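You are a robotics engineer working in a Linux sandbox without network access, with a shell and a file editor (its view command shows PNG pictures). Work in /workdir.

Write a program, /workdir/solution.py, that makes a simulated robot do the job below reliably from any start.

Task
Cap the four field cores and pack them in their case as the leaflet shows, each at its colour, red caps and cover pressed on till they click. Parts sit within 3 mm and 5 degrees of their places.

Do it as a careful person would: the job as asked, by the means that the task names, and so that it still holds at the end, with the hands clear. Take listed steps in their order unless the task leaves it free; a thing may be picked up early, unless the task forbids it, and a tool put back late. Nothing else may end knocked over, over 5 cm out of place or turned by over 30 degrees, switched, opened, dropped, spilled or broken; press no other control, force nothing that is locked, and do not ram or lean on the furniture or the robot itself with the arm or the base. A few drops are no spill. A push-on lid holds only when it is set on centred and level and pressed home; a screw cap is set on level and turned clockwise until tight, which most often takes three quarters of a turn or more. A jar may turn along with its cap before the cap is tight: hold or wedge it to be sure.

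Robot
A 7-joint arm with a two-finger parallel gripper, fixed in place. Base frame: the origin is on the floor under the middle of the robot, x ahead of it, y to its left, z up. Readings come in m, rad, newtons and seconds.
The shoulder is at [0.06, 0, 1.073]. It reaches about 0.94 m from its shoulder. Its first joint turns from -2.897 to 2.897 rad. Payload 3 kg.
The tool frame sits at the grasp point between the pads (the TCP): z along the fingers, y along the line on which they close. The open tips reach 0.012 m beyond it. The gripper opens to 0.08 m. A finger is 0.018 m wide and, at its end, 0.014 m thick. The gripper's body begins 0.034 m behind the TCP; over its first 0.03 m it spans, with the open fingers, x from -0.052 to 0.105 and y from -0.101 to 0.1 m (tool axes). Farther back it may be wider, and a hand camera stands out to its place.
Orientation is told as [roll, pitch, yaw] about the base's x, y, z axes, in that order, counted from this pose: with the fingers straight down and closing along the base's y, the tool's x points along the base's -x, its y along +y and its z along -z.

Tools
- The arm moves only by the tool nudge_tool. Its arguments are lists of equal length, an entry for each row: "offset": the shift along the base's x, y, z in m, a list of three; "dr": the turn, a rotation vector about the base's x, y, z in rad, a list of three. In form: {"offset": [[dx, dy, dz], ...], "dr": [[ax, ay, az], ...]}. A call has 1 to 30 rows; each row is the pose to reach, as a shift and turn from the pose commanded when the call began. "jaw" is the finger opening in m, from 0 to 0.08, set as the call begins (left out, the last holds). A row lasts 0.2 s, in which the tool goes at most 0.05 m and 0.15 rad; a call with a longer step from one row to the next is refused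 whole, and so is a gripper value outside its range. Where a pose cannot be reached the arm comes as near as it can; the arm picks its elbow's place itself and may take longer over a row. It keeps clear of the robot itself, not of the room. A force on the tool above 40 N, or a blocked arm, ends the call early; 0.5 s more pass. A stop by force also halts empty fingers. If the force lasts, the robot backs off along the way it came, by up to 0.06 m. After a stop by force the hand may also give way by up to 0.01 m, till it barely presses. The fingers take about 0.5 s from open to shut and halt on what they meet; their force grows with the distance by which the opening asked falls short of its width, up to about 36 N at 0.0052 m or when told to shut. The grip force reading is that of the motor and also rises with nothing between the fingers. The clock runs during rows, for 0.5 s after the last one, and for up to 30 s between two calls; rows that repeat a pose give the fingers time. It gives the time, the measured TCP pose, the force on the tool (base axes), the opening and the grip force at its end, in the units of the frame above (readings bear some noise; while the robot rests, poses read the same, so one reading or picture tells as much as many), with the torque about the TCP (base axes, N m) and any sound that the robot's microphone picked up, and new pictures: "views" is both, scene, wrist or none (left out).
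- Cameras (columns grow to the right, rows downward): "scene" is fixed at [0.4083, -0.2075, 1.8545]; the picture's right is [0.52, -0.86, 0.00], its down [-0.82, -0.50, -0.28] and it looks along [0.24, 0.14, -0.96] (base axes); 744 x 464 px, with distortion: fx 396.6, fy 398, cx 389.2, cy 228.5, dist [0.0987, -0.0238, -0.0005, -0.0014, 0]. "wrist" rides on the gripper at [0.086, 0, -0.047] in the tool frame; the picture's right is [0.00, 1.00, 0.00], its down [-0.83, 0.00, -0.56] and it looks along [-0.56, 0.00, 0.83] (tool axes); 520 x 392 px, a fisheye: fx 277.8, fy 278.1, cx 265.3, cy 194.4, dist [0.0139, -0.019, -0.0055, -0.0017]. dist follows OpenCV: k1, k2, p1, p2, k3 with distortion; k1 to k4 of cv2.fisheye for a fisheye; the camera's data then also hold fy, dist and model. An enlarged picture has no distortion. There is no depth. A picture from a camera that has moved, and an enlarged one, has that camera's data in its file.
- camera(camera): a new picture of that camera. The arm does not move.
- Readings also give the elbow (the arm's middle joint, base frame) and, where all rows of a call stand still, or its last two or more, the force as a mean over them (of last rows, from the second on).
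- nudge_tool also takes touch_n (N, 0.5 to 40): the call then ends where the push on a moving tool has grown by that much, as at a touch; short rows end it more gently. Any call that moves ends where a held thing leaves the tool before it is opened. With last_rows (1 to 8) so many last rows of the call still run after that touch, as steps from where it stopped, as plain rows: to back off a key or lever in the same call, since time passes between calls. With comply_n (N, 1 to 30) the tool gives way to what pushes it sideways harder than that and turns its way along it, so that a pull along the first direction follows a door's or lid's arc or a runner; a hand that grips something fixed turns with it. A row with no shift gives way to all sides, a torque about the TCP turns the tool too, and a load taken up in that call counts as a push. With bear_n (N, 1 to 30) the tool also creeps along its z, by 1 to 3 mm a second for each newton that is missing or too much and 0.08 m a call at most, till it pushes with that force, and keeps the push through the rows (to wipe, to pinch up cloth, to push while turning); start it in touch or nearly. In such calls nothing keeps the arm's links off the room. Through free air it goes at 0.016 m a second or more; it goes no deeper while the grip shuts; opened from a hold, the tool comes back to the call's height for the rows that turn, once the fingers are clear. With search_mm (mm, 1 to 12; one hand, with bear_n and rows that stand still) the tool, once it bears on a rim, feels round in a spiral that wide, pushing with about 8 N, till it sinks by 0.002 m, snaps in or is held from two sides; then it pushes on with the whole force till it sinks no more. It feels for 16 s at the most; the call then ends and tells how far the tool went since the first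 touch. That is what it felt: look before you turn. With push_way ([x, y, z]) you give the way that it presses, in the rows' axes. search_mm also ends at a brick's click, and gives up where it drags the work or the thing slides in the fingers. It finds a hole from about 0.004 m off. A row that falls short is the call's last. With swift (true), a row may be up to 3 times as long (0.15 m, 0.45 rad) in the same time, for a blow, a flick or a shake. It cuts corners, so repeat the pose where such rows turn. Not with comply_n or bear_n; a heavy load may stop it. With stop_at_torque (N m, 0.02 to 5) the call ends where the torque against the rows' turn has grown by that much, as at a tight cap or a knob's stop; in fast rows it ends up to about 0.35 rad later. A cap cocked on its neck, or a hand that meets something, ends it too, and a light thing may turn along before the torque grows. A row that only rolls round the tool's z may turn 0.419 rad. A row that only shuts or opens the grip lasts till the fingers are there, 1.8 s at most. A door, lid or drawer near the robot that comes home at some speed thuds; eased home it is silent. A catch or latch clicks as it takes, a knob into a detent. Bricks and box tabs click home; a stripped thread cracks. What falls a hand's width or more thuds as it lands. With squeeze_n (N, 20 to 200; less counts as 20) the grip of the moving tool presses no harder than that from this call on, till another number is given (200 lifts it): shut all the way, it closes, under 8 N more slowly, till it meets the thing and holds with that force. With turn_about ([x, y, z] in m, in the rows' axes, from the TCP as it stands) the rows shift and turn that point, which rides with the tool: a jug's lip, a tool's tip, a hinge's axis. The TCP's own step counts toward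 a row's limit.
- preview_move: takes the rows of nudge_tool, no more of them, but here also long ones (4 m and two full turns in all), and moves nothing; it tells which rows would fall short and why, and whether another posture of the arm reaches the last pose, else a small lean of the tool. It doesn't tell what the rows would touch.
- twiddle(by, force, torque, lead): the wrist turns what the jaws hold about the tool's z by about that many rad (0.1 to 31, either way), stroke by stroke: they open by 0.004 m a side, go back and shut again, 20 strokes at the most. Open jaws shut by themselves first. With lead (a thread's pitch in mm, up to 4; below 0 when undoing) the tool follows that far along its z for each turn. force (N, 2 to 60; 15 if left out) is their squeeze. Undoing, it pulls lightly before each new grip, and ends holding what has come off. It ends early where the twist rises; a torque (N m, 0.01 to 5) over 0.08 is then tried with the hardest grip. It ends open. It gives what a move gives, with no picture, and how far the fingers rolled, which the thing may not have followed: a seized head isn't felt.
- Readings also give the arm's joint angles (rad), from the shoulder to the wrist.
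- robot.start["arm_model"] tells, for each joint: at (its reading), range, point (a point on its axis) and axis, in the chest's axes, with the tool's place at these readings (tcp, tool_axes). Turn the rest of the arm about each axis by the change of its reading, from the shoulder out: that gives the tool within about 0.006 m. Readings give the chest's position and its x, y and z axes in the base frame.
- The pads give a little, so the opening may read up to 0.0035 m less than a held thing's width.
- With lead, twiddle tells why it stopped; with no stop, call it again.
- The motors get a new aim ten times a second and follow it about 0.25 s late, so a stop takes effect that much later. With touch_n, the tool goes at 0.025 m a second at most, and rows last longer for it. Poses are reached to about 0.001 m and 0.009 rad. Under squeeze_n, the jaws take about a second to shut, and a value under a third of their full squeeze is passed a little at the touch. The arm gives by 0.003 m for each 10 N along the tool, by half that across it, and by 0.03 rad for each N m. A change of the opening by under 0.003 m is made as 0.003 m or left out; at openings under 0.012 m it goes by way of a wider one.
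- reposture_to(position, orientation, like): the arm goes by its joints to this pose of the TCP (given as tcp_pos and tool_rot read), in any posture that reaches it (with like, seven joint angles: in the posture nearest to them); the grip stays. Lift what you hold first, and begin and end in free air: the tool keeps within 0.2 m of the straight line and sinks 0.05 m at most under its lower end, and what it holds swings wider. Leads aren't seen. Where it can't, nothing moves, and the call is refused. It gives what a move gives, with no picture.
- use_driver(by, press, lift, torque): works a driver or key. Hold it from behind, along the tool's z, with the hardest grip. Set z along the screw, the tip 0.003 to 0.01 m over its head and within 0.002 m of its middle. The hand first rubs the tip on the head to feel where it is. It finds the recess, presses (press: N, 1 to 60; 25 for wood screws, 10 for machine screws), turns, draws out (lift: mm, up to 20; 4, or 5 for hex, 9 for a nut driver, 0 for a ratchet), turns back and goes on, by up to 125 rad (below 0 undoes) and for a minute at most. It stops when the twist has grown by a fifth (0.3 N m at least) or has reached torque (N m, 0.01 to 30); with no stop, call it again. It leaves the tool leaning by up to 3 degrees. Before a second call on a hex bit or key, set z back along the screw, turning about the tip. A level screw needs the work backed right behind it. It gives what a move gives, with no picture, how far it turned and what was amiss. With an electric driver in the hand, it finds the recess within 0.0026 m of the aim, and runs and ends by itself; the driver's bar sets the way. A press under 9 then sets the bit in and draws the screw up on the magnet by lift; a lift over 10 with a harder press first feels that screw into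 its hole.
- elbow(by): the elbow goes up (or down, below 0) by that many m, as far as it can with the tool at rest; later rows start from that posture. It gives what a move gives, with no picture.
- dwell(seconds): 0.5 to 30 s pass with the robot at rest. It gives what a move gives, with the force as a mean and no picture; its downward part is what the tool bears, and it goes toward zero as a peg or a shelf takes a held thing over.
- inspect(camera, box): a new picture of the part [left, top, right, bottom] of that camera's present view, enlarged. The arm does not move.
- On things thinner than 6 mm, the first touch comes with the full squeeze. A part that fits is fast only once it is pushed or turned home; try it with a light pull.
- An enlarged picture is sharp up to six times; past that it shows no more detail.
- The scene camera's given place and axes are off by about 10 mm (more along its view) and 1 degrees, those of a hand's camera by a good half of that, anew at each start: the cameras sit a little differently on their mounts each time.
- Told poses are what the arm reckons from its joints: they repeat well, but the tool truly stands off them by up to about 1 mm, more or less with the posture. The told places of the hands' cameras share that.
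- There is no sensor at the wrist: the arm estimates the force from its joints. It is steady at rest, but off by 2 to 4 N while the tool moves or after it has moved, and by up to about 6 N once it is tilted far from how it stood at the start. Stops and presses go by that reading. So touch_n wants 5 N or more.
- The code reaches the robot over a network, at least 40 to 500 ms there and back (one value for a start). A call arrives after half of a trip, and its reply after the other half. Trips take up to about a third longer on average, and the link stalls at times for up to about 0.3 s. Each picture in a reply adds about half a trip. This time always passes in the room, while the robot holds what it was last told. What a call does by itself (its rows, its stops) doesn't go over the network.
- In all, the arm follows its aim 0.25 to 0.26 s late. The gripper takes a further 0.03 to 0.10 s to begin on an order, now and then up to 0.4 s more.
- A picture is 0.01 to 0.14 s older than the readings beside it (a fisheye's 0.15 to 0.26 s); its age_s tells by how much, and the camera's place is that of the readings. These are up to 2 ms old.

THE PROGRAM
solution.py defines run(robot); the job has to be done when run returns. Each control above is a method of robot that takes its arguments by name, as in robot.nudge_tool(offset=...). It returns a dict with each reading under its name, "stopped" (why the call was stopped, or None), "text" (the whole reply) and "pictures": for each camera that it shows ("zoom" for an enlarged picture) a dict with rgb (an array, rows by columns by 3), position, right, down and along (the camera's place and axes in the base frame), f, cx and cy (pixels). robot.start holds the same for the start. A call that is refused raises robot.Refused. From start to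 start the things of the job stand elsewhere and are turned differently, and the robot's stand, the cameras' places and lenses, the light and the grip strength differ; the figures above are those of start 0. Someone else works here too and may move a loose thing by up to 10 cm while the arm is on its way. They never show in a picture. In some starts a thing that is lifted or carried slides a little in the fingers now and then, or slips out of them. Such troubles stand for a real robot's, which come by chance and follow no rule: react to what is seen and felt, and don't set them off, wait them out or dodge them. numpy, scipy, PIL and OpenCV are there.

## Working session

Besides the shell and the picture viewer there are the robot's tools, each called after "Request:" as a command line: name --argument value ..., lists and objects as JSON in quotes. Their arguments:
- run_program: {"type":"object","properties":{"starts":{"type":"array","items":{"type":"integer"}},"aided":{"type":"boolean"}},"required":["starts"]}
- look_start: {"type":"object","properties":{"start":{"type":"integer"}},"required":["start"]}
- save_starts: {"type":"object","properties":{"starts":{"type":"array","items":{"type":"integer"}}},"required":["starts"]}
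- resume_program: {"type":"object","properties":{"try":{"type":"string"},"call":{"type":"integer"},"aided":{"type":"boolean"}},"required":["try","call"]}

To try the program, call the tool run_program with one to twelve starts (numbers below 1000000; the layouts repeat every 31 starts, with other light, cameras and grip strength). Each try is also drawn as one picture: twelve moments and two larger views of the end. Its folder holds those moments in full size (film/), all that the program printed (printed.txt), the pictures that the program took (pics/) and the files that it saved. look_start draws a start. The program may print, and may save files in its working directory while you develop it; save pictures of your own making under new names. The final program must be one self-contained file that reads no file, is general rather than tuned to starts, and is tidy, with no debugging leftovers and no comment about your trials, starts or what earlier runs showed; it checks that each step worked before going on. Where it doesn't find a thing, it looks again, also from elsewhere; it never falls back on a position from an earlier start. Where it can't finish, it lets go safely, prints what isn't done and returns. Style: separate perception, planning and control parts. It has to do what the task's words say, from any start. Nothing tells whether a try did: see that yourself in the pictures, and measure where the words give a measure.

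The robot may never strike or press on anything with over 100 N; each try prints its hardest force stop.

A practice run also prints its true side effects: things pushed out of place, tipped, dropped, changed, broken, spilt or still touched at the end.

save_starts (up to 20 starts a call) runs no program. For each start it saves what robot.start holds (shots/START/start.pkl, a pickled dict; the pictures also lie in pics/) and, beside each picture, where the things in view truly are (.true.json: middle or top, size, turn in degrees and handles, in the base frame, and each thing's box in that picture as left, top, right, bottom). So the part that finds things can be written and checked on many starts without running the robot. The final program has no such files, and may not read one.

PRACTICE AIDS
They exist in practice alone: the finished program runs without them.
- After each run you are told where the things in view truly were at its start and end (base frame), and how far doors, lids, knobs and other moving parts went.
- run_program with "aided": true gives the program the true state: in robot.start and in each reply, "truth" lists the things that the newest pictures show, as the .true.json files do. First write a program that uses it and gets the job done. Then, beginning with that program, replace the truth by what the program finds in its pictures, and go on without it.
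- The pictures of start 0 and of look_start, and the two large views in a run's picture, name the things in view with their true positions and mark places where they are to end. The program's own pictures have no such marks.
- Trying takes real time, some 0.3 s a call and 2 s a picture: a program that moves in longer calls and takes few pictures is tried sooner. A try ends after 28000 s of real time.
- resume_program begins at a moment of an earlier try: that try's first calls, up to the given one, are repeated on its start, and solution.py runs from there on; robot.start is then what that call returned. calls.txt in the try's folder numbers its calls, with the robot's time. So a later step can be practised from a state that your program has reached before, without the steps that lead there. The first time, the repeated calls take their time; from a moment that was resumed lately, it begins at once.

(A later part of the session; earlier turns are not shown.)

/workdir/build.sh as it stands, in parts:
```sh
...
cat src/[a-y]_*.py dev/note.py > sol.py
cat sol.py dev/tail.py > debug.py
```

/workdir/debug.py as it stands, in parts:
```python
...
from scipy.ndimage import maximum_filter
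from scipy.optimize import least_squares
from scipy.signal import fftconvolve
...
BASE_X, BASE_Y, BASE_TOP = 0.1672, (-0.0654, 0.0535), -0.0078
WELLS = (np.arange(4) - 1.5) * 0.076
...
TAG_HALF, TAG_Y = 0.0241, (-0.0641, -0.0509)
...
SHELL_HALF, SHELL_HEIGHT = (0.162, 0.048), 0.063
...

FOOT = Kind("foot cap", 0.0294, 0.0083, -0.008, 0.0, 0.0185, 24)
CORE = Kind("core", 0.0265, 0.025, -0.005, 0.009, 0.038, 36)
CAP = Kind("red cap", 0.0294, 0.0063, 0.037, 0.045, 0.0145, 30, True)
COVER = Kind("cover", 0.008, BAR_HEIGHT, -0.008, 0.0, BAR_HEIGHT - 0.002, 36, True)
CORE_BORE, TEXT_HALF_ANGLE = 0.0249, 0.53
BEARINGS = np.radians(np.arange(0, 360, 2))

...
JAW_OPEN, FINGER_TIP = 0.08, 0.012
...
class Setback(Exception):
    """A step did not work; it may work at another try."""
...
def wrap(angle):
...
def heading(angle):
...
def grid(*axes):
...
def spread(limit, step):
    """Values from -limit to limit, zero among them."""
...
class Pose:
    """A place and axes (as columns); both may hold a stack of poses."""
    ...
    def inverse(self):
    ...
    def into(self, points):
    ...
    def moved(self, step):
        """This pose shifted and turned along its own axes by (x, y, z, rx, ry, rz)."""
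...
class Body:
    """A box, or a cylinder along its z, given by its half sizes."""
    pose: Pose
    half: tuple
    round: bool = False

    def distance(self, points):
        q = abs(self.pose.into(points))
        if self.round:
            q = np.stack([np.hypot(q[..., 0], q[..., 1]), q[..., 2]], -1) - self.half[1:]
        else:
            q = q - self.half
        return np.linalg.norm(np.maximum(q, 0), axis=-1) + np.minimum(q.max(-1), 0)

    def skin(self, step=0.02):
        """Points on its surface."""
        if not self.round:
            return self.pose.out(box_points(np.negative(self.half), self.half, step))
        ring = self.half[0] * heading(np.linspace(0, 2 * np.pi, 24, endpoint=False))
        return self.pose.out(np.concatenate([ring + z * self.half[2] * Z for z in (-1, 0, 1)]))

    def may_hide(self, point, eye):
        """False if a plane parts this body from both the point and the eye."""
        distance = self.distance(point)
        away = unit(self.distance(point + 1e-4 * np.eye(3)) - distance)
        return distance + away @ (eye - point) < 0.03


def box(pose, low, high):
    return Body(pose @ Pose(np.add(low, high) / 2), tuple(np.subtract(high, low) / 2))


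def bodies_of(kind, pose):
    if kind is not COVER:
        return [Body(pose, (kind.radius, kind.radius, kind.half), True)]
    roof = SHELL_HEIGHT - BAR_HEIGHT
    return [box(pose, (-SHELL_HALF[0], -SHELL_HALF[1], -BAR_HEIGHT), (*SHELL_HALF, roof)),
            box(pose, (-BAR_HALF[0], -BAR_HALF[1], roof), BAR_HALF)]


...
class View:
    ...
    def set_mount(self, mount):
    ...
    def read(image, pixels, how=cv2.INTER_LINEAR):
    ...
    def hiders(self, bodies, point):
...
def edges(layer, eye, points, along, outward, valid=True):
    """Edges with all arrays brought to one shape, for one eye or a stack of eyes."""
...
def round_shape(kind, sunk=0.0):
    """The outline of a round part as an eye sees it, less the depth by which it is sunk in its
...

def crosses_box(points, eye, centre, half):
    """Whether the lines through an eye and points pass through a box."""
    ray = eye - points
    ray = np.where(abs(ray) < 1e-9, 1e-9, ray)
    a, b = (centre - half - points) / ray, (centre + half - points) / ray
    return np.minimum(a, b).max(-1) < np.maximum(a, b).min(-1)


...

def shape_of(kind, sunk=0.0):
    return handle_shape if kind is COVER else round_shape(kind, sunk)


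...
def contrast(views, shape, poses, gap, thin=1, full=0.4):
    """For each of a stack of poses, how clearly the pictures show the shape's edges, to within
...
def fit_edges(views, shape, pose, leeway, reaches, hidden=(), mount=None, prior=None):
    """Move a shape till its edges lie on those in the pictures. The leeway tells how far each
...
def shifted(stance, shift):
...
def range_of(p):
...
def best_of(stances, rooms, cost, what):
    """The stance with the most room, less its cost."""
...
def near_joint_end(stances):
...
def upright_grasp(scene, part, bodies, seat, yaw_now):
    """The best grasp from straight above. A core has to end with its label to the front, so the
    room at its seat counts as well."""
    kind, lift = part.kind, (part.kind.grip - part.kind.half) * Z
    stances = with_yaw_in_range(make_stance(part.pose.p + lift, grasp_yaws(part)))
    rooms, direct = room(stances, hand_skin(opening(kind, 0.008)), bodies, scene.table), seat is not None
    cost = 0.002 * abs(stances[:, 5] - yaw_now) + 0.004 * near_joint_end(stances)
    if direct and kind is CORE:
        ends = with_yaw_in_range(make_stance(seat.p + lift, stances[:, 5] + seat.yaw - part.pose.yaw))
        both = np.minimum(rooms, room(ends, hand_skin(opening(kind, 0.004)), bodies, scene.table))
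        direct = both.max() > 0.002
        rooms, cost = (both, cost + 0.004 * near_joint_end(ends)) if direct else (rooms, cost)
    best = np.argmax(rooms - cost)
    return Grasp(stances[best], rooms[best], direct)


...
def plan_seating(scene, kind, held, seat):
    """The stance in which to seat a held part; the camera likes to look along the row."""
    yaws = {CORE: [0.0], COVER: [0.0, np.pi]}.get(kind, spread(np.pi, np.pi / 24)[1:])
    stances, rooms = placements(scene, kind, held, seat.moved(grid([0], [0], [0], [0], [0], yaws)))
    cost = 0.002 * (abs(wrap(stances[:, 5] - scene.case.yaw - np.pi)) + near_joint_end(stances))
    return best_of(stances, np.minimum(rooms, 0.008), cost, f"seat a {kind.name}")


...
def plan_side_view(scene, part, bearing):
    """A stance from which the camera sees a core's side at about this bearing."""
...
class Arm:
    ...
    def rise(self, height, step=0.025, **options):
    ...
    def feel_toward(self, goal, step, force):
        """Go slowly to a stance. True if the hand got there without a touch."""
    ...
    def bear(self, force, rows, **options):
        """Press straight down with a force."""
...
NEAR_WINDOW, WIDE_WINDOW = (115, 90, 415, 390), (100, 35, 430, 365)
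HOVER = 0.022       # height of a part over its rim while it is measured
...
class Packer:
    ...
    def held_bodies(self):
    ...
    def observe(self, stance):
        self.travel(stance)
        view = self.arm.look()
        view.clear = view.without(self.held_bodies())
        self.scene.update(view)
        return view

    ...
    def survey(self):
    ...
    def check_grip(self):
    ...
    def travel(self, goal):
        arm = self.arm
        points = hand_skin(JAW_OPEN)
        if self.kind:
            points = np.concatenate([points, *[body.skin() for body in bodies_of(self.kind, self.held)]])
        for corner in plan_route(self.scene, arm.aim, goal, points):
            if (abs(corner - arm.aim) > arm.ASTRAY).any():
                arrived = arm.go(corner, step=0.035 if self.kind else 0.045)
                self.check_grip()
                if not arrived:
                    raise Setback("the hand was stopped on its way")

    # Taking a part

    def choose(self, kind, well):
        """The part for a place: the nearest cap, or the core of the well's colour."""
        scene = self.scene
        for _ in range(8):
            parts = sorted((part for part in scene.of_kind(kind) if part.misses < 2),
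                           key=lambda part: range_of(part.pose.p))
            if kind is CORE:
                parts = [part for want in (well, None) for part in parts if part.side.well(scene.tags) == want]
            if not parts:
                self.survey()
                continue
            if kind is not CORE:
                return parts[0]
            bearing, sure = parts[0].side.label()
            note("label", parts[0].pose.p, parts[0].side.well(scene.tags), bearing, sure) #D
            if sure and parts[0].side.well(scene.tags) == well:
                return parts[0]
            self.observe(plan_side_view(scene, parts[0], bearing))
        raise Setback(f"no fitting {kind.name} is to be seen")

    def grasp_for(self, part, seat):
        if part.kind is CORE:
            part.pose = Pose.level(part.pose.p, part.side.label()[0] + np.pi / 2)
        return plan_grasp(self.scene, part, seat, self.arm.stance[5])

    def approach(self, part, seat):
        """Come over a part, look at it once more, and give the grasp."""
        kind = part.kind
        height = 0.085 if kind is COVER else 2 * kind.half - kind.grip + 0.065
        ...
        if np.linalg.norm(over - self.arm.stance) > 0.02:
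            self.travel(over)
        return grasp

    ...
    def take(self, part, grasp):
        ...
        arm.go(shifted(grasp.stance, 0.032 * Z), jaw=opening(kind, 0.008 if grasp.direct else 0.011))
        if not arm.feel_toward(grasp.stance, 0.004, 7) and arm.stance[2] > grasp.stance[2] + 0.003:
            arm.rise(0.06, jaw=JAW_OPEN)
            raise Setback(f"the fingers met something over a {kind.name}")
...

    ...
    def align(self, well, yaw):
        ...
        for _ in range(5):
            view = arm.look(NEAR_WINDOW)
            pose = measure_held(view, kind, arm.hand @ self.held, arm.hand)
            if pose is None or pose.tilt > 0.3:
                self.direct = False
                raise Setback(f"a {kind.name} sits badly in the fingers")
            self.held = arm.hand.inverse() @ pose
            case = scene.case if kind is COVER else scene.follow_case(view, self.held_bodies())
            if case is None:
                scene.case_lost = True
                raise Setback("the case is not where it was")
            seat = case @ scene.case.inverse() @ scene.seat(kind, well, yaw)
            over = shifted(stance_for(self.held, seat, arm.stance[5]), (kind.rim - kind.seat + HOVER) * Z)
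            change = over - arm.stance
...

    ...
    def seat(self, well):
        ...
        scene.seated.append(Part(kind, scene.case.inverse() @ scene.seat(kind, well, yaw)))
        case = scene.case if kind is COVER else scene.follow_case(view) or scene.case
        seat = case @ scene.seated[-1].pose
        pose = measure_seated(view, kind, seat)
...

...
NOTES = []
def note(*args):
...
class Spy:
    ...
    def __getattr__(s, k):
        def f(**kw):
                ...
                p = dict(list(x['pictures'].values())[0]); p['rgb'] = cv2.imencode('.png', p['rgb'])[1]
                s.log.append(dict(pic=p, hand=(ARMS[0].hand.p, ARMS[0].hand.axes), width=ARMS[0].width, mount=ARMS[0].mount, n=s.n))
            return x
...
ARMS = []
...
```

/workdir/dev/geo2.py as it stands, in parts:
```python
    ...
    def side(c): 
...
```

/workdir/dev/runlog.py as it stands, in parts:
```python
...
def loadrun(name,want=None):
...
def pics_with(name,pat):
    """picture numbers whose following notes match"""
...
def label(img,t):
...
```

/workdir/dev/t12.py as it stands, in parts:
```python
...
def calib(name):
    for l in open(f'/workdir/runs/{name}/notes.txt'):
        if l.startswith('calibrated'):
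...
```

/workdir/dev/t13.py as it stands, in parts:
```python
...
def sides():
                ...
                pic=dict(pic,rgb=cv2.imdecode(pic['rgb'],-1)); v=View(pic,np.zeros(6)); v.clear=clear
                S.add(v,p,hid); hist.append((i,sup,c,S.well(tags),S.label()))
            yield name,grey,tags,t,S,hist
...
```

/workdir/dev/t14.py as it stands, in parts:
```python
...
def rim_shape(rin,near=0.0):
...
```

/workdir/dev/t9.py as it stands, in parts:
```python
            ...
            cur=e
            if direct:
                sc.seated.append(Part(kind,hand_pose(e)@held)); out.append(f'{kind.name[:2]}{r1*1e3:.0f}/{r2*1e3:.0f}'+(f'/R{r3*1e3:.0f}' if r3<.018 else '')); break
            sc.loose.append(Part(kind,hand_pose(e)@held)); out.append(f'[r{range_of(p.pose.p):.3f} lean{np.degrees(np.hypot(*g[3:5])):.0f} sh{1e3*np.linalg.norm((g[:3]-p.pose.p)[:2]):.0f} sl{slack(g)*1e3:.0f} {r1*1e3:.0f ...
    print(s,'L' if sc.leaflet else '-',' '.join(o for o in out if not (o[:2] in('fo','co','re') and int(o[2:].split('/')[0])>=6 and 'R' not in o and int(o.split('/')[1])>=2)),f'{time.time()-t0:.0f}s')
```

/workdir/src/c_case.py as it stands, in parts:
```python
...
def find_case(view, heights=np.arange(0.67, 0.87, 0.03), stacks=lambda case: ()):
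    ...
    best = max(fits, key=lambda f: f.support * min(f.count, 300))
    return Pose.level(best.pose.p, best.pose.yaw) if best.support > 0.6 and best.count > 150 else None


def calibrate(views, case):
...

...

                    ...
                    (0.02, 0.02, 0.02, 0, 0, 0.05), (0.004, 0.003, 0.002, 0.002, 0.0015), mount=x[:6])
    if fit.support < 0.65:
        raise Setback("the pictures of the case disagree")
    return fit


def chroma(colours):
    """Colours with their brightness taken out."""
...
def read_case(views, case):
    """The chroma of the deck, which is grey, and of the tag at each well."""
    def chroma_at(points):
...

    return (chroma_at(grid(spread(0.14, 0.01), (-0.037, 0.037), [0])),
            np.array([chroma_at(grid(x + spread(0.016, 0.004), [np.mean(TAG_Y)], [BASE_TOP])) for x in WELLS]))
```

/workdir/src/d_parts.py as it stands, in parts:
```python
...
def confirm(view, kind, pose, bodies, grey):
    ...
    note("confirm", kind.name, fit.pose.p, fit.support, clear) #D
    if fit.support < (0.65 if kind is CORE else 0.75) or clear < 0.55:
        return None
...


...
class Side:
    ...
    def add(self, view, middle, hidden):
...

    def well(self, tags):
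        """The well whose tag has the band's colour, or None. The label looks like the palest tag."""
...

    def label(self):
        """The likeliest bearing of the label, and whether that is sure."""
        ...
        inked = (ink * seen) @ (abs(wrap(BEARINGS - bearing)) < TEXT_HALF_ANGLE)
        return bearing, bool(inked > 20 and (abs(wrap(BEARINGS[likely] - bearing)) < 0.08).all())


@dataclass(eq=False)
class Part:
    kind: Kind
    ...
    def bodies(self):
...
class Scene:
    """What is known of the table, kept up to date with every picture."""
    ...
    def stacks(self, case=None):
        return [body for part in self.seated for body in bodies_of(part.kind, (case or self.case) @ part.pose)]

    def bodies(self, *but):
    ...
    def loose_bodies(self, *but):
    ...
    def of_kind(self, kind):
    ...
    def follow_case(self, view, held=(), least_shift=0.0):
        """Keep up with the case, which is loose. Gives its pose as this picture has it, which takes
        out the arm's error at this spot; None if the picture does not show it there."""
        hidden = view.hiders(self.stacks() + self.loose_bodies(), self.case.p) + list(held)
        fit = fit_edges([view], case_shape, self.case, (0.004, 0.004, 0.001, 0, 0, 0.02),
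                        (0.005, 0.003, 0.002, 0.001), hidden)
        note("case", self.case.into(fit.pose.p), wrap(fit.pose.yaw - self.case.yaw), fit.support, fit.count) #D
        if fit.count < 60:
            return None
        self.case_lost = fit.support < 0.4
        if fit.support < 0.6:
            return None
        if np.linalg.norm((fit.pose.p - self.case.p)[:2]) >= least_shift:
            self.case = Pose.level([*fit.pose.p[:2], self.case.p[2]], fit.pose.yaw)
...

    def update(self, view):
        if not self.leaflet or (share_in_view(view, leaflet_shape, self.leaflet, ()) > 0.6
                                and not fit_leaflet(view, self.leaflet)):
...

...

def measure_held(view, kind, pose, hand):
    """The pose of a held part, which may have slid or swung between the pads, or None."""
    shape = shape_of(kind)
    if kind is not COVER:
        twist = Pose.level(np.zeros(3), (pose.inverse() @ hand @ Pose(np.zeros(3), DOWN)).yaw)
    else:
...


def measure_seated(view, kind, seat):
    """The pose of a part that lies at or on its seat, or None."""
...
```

View /tmp/m.png

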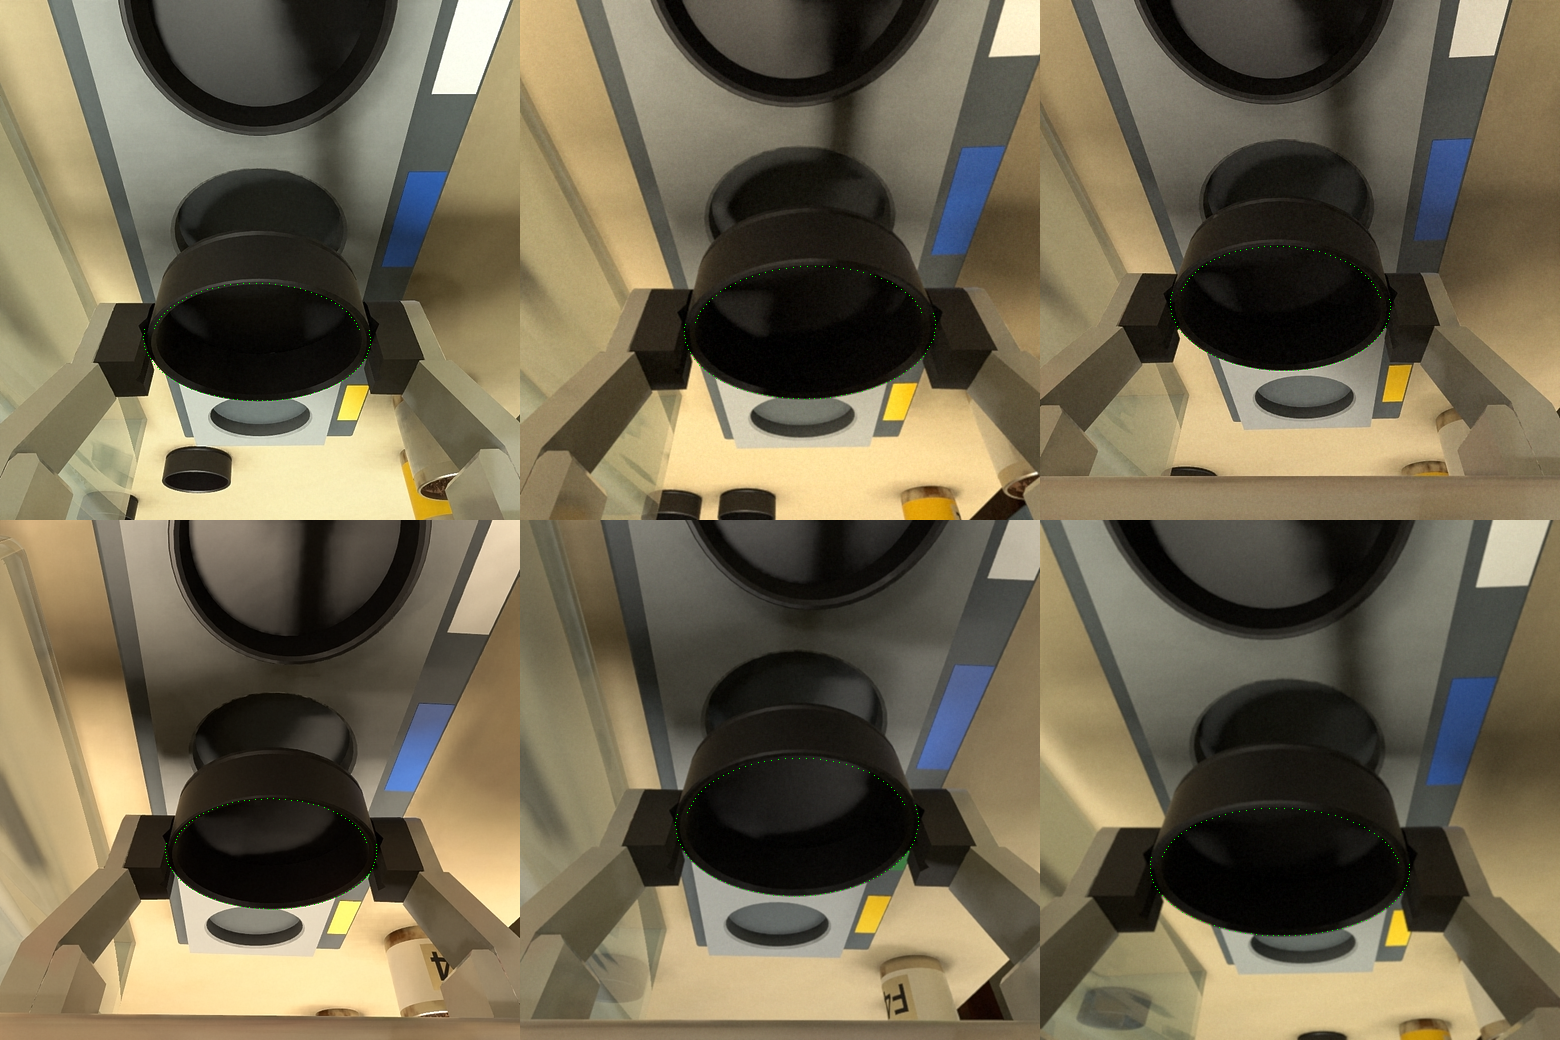

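```bash
cd /workdir; python3 - <<'EOF'
def sub(p,pairs):
    p='/workdir/'+p; s=open(p).read()
    for a,b in pairs:
        assert a in s,(p,a)
        s=s.replace(a,b,1)
    open(p,'w').write(s)
def between(p,a,b,new):
    p='/workdir/'+p; s=open(p).read(); i=s.index(a); j=s.index(b,i) if b else len(s)
    open(p,'w').write(s[:i]+new+s[j:])
open('/workdir/dev/ed.py','w').write('''def sub(p,pairs):
    p='/workdir/'+p; s=open(p).read()
    for a,b in pairs:
        assert a in s,(p,a)
        s=s.replace(a,b,1)
    open(p,'w').write(s)
def between(p,a,b,new):
    p='/workdir/'+p; s=open(p).read(); i=s.index(a); j=s.index(b,i) if b else len(s)
    open(p,'w').write(s[:i]+new+s[j:])
''')
sub('src/a_head.py',[('0.0294, 0.0083, -0.008, 0.0, 0.0185, 24','0.0294, 0.008, -0.008, 0.0, 0.0185, 24'),
('''CORE_BORE, TEXT_HALF_ANGLE = 0.0249, 0.53
''','''BELOW = {CORE: FOOT, CAP: CORE}
FOOT_BORE, FOOT_RIM = 0.0276, 0.0076
CORE_BORE, TEXT_HALF_ANGLE = 0.0249, 0.53
# The cores' bands against the grey of the deck, as logs of red, green and blue less their mean.
# A label has the colour of the white band.
BANDS = np.array([[0.7, 0.4, -1.1], [-0.1, 0.36, -0.26], [-0.4, -0.06, 0.46], [0.16, 0.04, -0.2]])
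YELLOW, GREEN, BLUE, WHITE = range(4)
'''),
('from scipy.optimize import least_squares','from scipy.optimize import least_squares, linear_sum_assignment')])
sub('src/b_view.py',[('''def crosses_box(''','''def rim_shape(eye):
    """The rim of a foot cap, which shows also against a dark well: the inner edge of its near
    half and the outer edge of its far half."""
    ring = heading(np.linspace(0, 2 * np.pi, 120, endpoint=False))
    near = (ring * (eye[..., None, :] - FOOT.radius * ring)).sum(-1) > 0
    radius = np.where(near, FOOT_BORE, FOOT.radius)[..., None]
    return [edges("light", eye, radius * ring + FOOT_RIM * Z, np.cross(Z, ring), ring)]


def crosses_box('''),
('''def shape_of(kind, sunk=0.0):
    return handle_shape if kind is COVER else round_shape(kind, sunk)
''','''def shape_of(kind):
    return handle_shape if kind is COVER else round_shape(kind)


def close_shape(kind, seated):
    """The edges by which a part is measured from close by, in the hand or in its seat."""
    if kind is CORE and seated:
        return round_shape(CORE, CORE.rim - CORE.seat)
    return rim_shape if kind is FOOT else shape_of(kind)
''')])
sub('src/c_case.py',[('best.count > 150','best.count > (150 if stacks(best.pose) else 250)'),
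('''    if fit.support < 0.65:
        raise Setback("the pictures of the case disagree")
''','''    a_well_off = fit.pose.moved(grid(np.diff(WELLS)[0] * spread(1, 1), *[[0]] * 5))
    if fit.support < 0.65 or contrast(views, case_shape, a_well_off, 0.002).argmax() != 1:
        raise Setback("the pictures of the case disagree")
'''),
('''"""The chroma of the deck, which is grey, and of the tag at each well."""''','''"""The chroma of the deck, which is grey, and the colour of the tag at each well."""''')])
between('src/c_case.py','    return (chroma_at(grid(spread(0.14',None,'''    grey = chroma_at(grid(spread(0.14, 0.01), (-0.037, 0.037), [0]))
    tags = np.array([chroma_at(grid(x + spread(0.016, 0.004), [np.mean(TAG_Y)], [BASE_TOP])) for x in WELLS])
    return grey, linear_sum_assignment((((tags - grey)[:, None] - BANDS) ** 2).sum(2))[1]


''')
between('src/d_parts.py','    def well(self, tags)','    def label(self)','''    def band(self, grey):
        """The colour of the band, or None while too little of it has shown."""
        columns = chroma(np.median(self.colours, 0))[np.isfinite(self.grain)] - grey
        votes = np.bincount(np.linalg.norm(columns[:, None] - BANDS, axis=2).argmin(1), minlength=len(BANDS))
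        if votes[:WHITE].max() >= 12:
            return int(votes[:WHITE].argmax())
        return WHITE if votes[WHITE] > 55 else None

''')
sub('src/d_parts.py',[('(0.65 if kind is CORE else 0.75)','(0.5 if kind is CORE else 0.7)'),
('inked > 20 and','inked > 17 and'),
('''        if fit.count < 60:
            return None
        self.case_lost = fit.support < 0.4
        if fit.support < 0.6:
            return None
''','''        if fit.count > 60:
            self.case_lost = fit.support < 0.35
        if fit.count < 30 or fit.support < 0.6:
            return None
'''),
('''    def update(self, view):
        if not self.leaflet or''','''    def sight_seat(self, view, kind, well, yaw, held):
        """A part's seat as this picture has it: on the part below, else in the case. None if
        the picture shows neither."""
        case = self.follow_case(view, held)
        seen = (case or self.case) @ self.case.inverse()
        seat = seen @ self.seat(kind, well, yaw)
        if kind in BELOW:
            place = seen @ self.seat(BELOW[kind], well)
            others = [body for body in self.stacks() if np.linalg.norm((body.pose.p - place.p)[:2]) > 0.03]
            below = measure_seated(view, BELOW[kind], place, view.hiders(others, place.p) + held, level=True)
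            if below and np.linalg.norm(below.p - place.p) < 0.004:
                return Pose(seat.p + below.p - place.p, seat.axes)
        return case and seat

    def update(self, view):
        self.follow_case(view, least_shift=0.003)
        if not self.leaflet or'''),
('''    shape = shape_of(kind)
    if kind is not COVER:
        twist''','''    shape = close_shape(kind, False)
    if kind is not COVER:
        twist'''),
('def measure_held(','''def measure_loose(view, part, hidden):
    """The pose of a part that the fingers are about to take, or None if it has gone."""
    leeway = (0.01, 0.01, 0, 0, 0, 0.1 * (part.kind is COVER))
    fit = fit_edges([view], shape_of(part.kind), part.pose, leeway, (0.005, 0.003, 0.002, 0.002), hidden)
    note("loose", part.kind.name, fit.pose.p - part.pose.p, fit.support, fit.count) #D
    return fit.pose if fit.support > 0.45 and np.linalg.norm(fit.pose.p - part.pose.p) < 0.005 else None


def measure_held(''')])
between('src/d_parts.py','def measure_seated(',None,'''def measure_seated(view, kind, seat, hidden=(), level=False):
    """The pose of a part that lies at or on its seat, or None."""
    leeway = np.array([0.002, 0.002, 0.001, 0.02, 0.02, 0.02 * (kind is COVER)]) * (1, 1, *[not level] * 4)
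    fit = fit_edges([view], close_shape(kind, True), seat, leeway, (0.003, 0.002, 0.0015, 0.001), hidden)
    note("below" if level else "seated", kind.name, seat.into(fit.pose.p), fit.pose.tilt, fit.support, fit.count) #D
    return fit.pose if fit.support > 0.55 and fit.count > 20 else None


''')
sub('src/h_plan.py',[('''        rooms, cost = (both, cost + 0.004 * near_joint_end(ends)) if direct else (rooms, cost)
''','''        if direct:
            rooms, cost = np.minimum(both, 0.008), 0.2 * cost + seating_cost(scene, ends)
'''),
('''@dataclass
class Grasp:''','''def seating_cost(scene, stances):
    """At a seat the camera likes to look along the row, and always from the same end."""
    return 0.002 * (abs(wrap(stances[:, 5] - scene.case.yaw - np.pi)) + near_joint_end(stances))


@dataclass
class Grasp:'''),
('''    cost = 0.002 * (abs(wrap(stances[:, 5] - scene.case.yaw - np.pi)) + near_joint_end(stances))
    return best_of(stances, np.minimum(rooms, 0.008), cost, f"seat a {kind.name}")''','''    return best_of(stances, np.minimum(rooms, 0.008), seating_cost(scene, stances), f"seat a {kind.name}")'''),
('''"""The stance in which to seat a held part; the camera likes to look along the row."""''','''"""The stance in which to seat a held part."""''')])
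between('src/p_job.py','    def choose(self','    def grasp_for','''    def choose(self, kind, well):
        """The part for a place: the nearest cap, or the core of the well's colour, once its
        label has been found."""
        scene = self.scene
        for look in range(8):
            parts = sorted((part for part in scene.of_kind(kind) if part.misses < 2),
                           key=lambda part: range_of(part.pose.p))
            if kind is CORE:
                parts = [part for band in (scene.tags[well], None) for part in parts
                         if part.side.band(scene.grey) == band]
            if not parts:
                self.survey()
                continue
            if kind is not CORE:
                return parts[0]
            bearing, sure = parts[0].side.label()
            note("label", parts[0].pose.p, parts[0].side.band(scene.grey), bearing, sure) #D
            if sure and parts[0].side.band(scene.grey) is not None:
                return parts[0]
            self.observe(plan_side_view(scene, parts[0], bearing + 0.4 * (look > 2) * (-1) ** look))
        raise Setback(f"no fitting {kind.name} is to be seen")

''')
sub('src/p_job.py',[('''        if not arm.feel_toward(grasp.stance, 0.004, 7) and arm.stance[2] > grasp.stance[2] + 0.003:
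''','''        view = arm.look(NEAR_WINDOW)
        pose = measure_loose(view, part, view.hiders(self.scene.bodies(part), part.pose.p))
        if pose is None:
            arm.rise(0.04, jaw=JAW_OPEN)
            raise Setback(f"a {kind.name} has moved")
        goal, part.pose = shifted(grasp.stance, pose.p - part.pose.p), pose
        if not arm.feel_toward(goal, 0.004, 7) and arm.stance[2] > goal[2] + 0.003:
'''),
('''            case = scene.case if kind is COVER else scene.follow_case(view, self.held_bodies())
            if case is None:
                scene.case_lost = True
                raise Setback("the case is not where it was")
            seat = case @ scene.case.inverse() @ scene.seat(kind, well, yaw)
''','''            seat = scene.sight_seat(view, kind, well, yaw, self.held_bodies()[-1:])
            if seat is None:
                scene.case_lost = True
                raise Setback("the case is not where it was")
'''),
('''        self.check_grip()
        return arm.stance[2] < home[2] + 0.005
''','''        self.check_grip()
        if arm.stance[2] > home[2] + 0.005:
            arm.bear(10, 5, search_mm=3)
            note("search", (arm.stance - home), arm.force) #D
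            self.check_grip()
        return arm.stance[2] < home[2] + 0.005
'''),
('''        self.travel(over)
        snaps''','''        tallest = max([body.pose.p[2] + body.half[2] - scene.case.p[2] for body in scene.stacks()], default=0)
        self.travel(shifted(over, max(tallest + 0.012 - kind.rim - HOVER, 0) * Z))
        snaps'''),
('''        case = scene.case if kind is COVER else scene.follow_case(view) or scene.case
''','''        case = scene.follow_case(view) or scene.case
''')])
sub('src/d_parts.py',[('''        return [body for part in self.seated for body in bodies_of(part.kind, (case or self.case) @ part.pose)]''',
'''        return [body for part in self.seated for body in bodies_of(part.kind, (case or self.case) @ part.pose)]'''),
('''        hidden = view.hiders(self.stacks() + self.loose_bodies(), self.case.p) + list(held)
''','''        hidden = [body for body in (*self.stacks(), *self.loose_bodies(), *held) if not body.clear]
''')])
sub('src/a_head.py',[('''    round: bool = False

''','''    round: bool = False
    clear: bool = False     # whether the camera sees through it

'''),
('''def box(pose, low, high):
    return Body(pose @ Pose(np.add(low, high) / 2), tuple(np.subtract(high, low) / 2))''','''def box(pose, low, high, clear=False):
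    return Body(pose @ Pose(np.add(low, high) / 2), tuple(np.subtract(high, low) / 2), clear=clear)'''),
('(*SHELL_HALF, roof)),','(*SHELL_HALF, roof), clear=True),')])
sub('src/p_job.py',[('self.held_bodies()[-1:]','self.held_bodies()')])
sub('dev/tail.py',[("mount=ARMS[0].mount, n=s.n)","mount=ARMS[0].mount, n=s.n, truth=x.get('truth'))")])
EOF
./build.sh; cp debug.py solution.py; cd dev; sed -i 's/S.well(tags)/S.band(grey)/' t13.py; python3 t13.py 2>/dev/null | grep -v tags | awk '{printf "%s%s ", $2, ($3?"s":""); if(NR%4==0) printf "| "}'; cat > t15.py <<'EOF'
from runlog import *
from t12 import calib
for s in (19,32,33,39,31,36):
    n=f'013_start{s}'; case,mount=calib(n); sol.NOTES.clear()
    V=loadrun(n,range(10))
    for v in V.values(): v.set_mount(mount)
    off=case.moved(grid(np.diff(WELLS)[0]*spread(1,1),*[[0]]*5))
    print(s,read_case(list(V.values()),case)[1],contrast(list(V.values()),case_shape,off,0.002))
    for i,v in loadrun(n,pics_with(n,'^held core')[:4]).items():
        sc=Scene(case,None,None); w=int(round(case.into(v.hand.p)[0]/.076+1.5))
        sc.seated=[Part(k,sc.case.inverse()@sc.seat(k,j)) for j in range(4) for k in (FOOT,CORE) if k is FOOT or j>w]
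        pose=measure_held(v,CORE,Pose(v.hand.p-.013*Z),v.hand)
        sc.sight_seat(v,CORE,w,0,bodies_of(CORE,pose))
        print('  ',w,'side %.1f'%case.into(v.camera.p-v.hand.p+case.p)[0].__mul__(10),sol.NOTES[-1])
EOF
python3 t15.py
```

```text
None 1 2 3s | 0 1s 2s 3 | None 1 2 3 | None 1 2 3 | 0 1 2 3 | 0 1 2 Nones | 0 1s 2 3 | 0 1 2 None | None 1 2 3s | None 1 2 None | 0s 1s 2s 3s | 0s 1s 2s 3 | 0s 1s 2s 3s | 0s 1s 2s 3s | 0s 1s 2s 3s | 0 1 2 3s | 19 [0 1 2 3] [0.5857 0.7878 0.5561]
   3 side -0.0 below foot cap [ 0.0011  0.0002 -0.    ] 0. 0.7812 64
   2 side -0.6 below foot cap [0.0004 0.0001 0.    ] 0. 0.7424 66
   1 side -0.6 below foot cap [0.0001 0.001  0.    ] 0. 0.7576 66
   0 side 0.6 below foot cap [ 0.0007  0.0003 -0.    ] 0. 0.8788 66
32 [0 1 2 3] [0.5656 0.755  0.5329]
   3 side 0.3 below foot cap [0.0005 0.001  0.    ] 0. 0.7143 63
   2 side 0.6 below foot cap [0.0001 0.0002 0.    ] 0. 0.8095 63
   1 side 0.8 below foot cap [ 0.0003 -0.0004  0.    ] 0. 0.8154 65
   0 side 0.6 below foot cap [0.0009 0.0006 0.    ] 0. 0.9048 63
33 [0 1 2 3] [0.6005 0.7998 0.5754]
   3 side 0.0 below foot cap [ 0.0003 -0.001   0.    ] 0. 0.6613 62
   2 side 0.6 below foot cap [0.0009 0.0004 0.    ] 0. 0.7812 64
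   1 side -0.9 below foot cap [0.0011 0.0003 0.    ] 0. 0.7742 62
   1 side -0.9 below foot cap [0.0013 0.0006 0.    ] 0. 0.8525 61
39 [0 1 2 3] [0.5786 0.7767 0.5586]
31 [0 1 2 3] [0.5675 0.7596 0.5483]
   3 side -0.7 below foot cap [ 0.0003 -0.0001  0.    ] 0. 0.8197 61
   3 side -0.7 below foot cap [-0.0004  0.0004  0.    ] 0. 0.6207 58
   2 side -0.5 below foot cap [0.0002 0.0003 0.    ] 0. 0.9375 64
   1 side -0.5 below foot cap [0.0006 0.0006 0.    ] 0. 0.9355 62
36 [0 1 2 3] [0.5227 0.7114 0.5068]
   3 side -0.1 below foot cap [0.001  0.0016 0.    ] 0. 0.6719 64
   2 side 0.5 below foot cap [0.0004 0.0004 0.    ] 0. 0.803 66
   1 side 0.8 below foot cap [0.001  0.0004 0.    ] 0. 0.9333 60
   0 side 0.5 below foot cap [-0.0002  0.0001 -0.    ] 0. 0.8657 67
```

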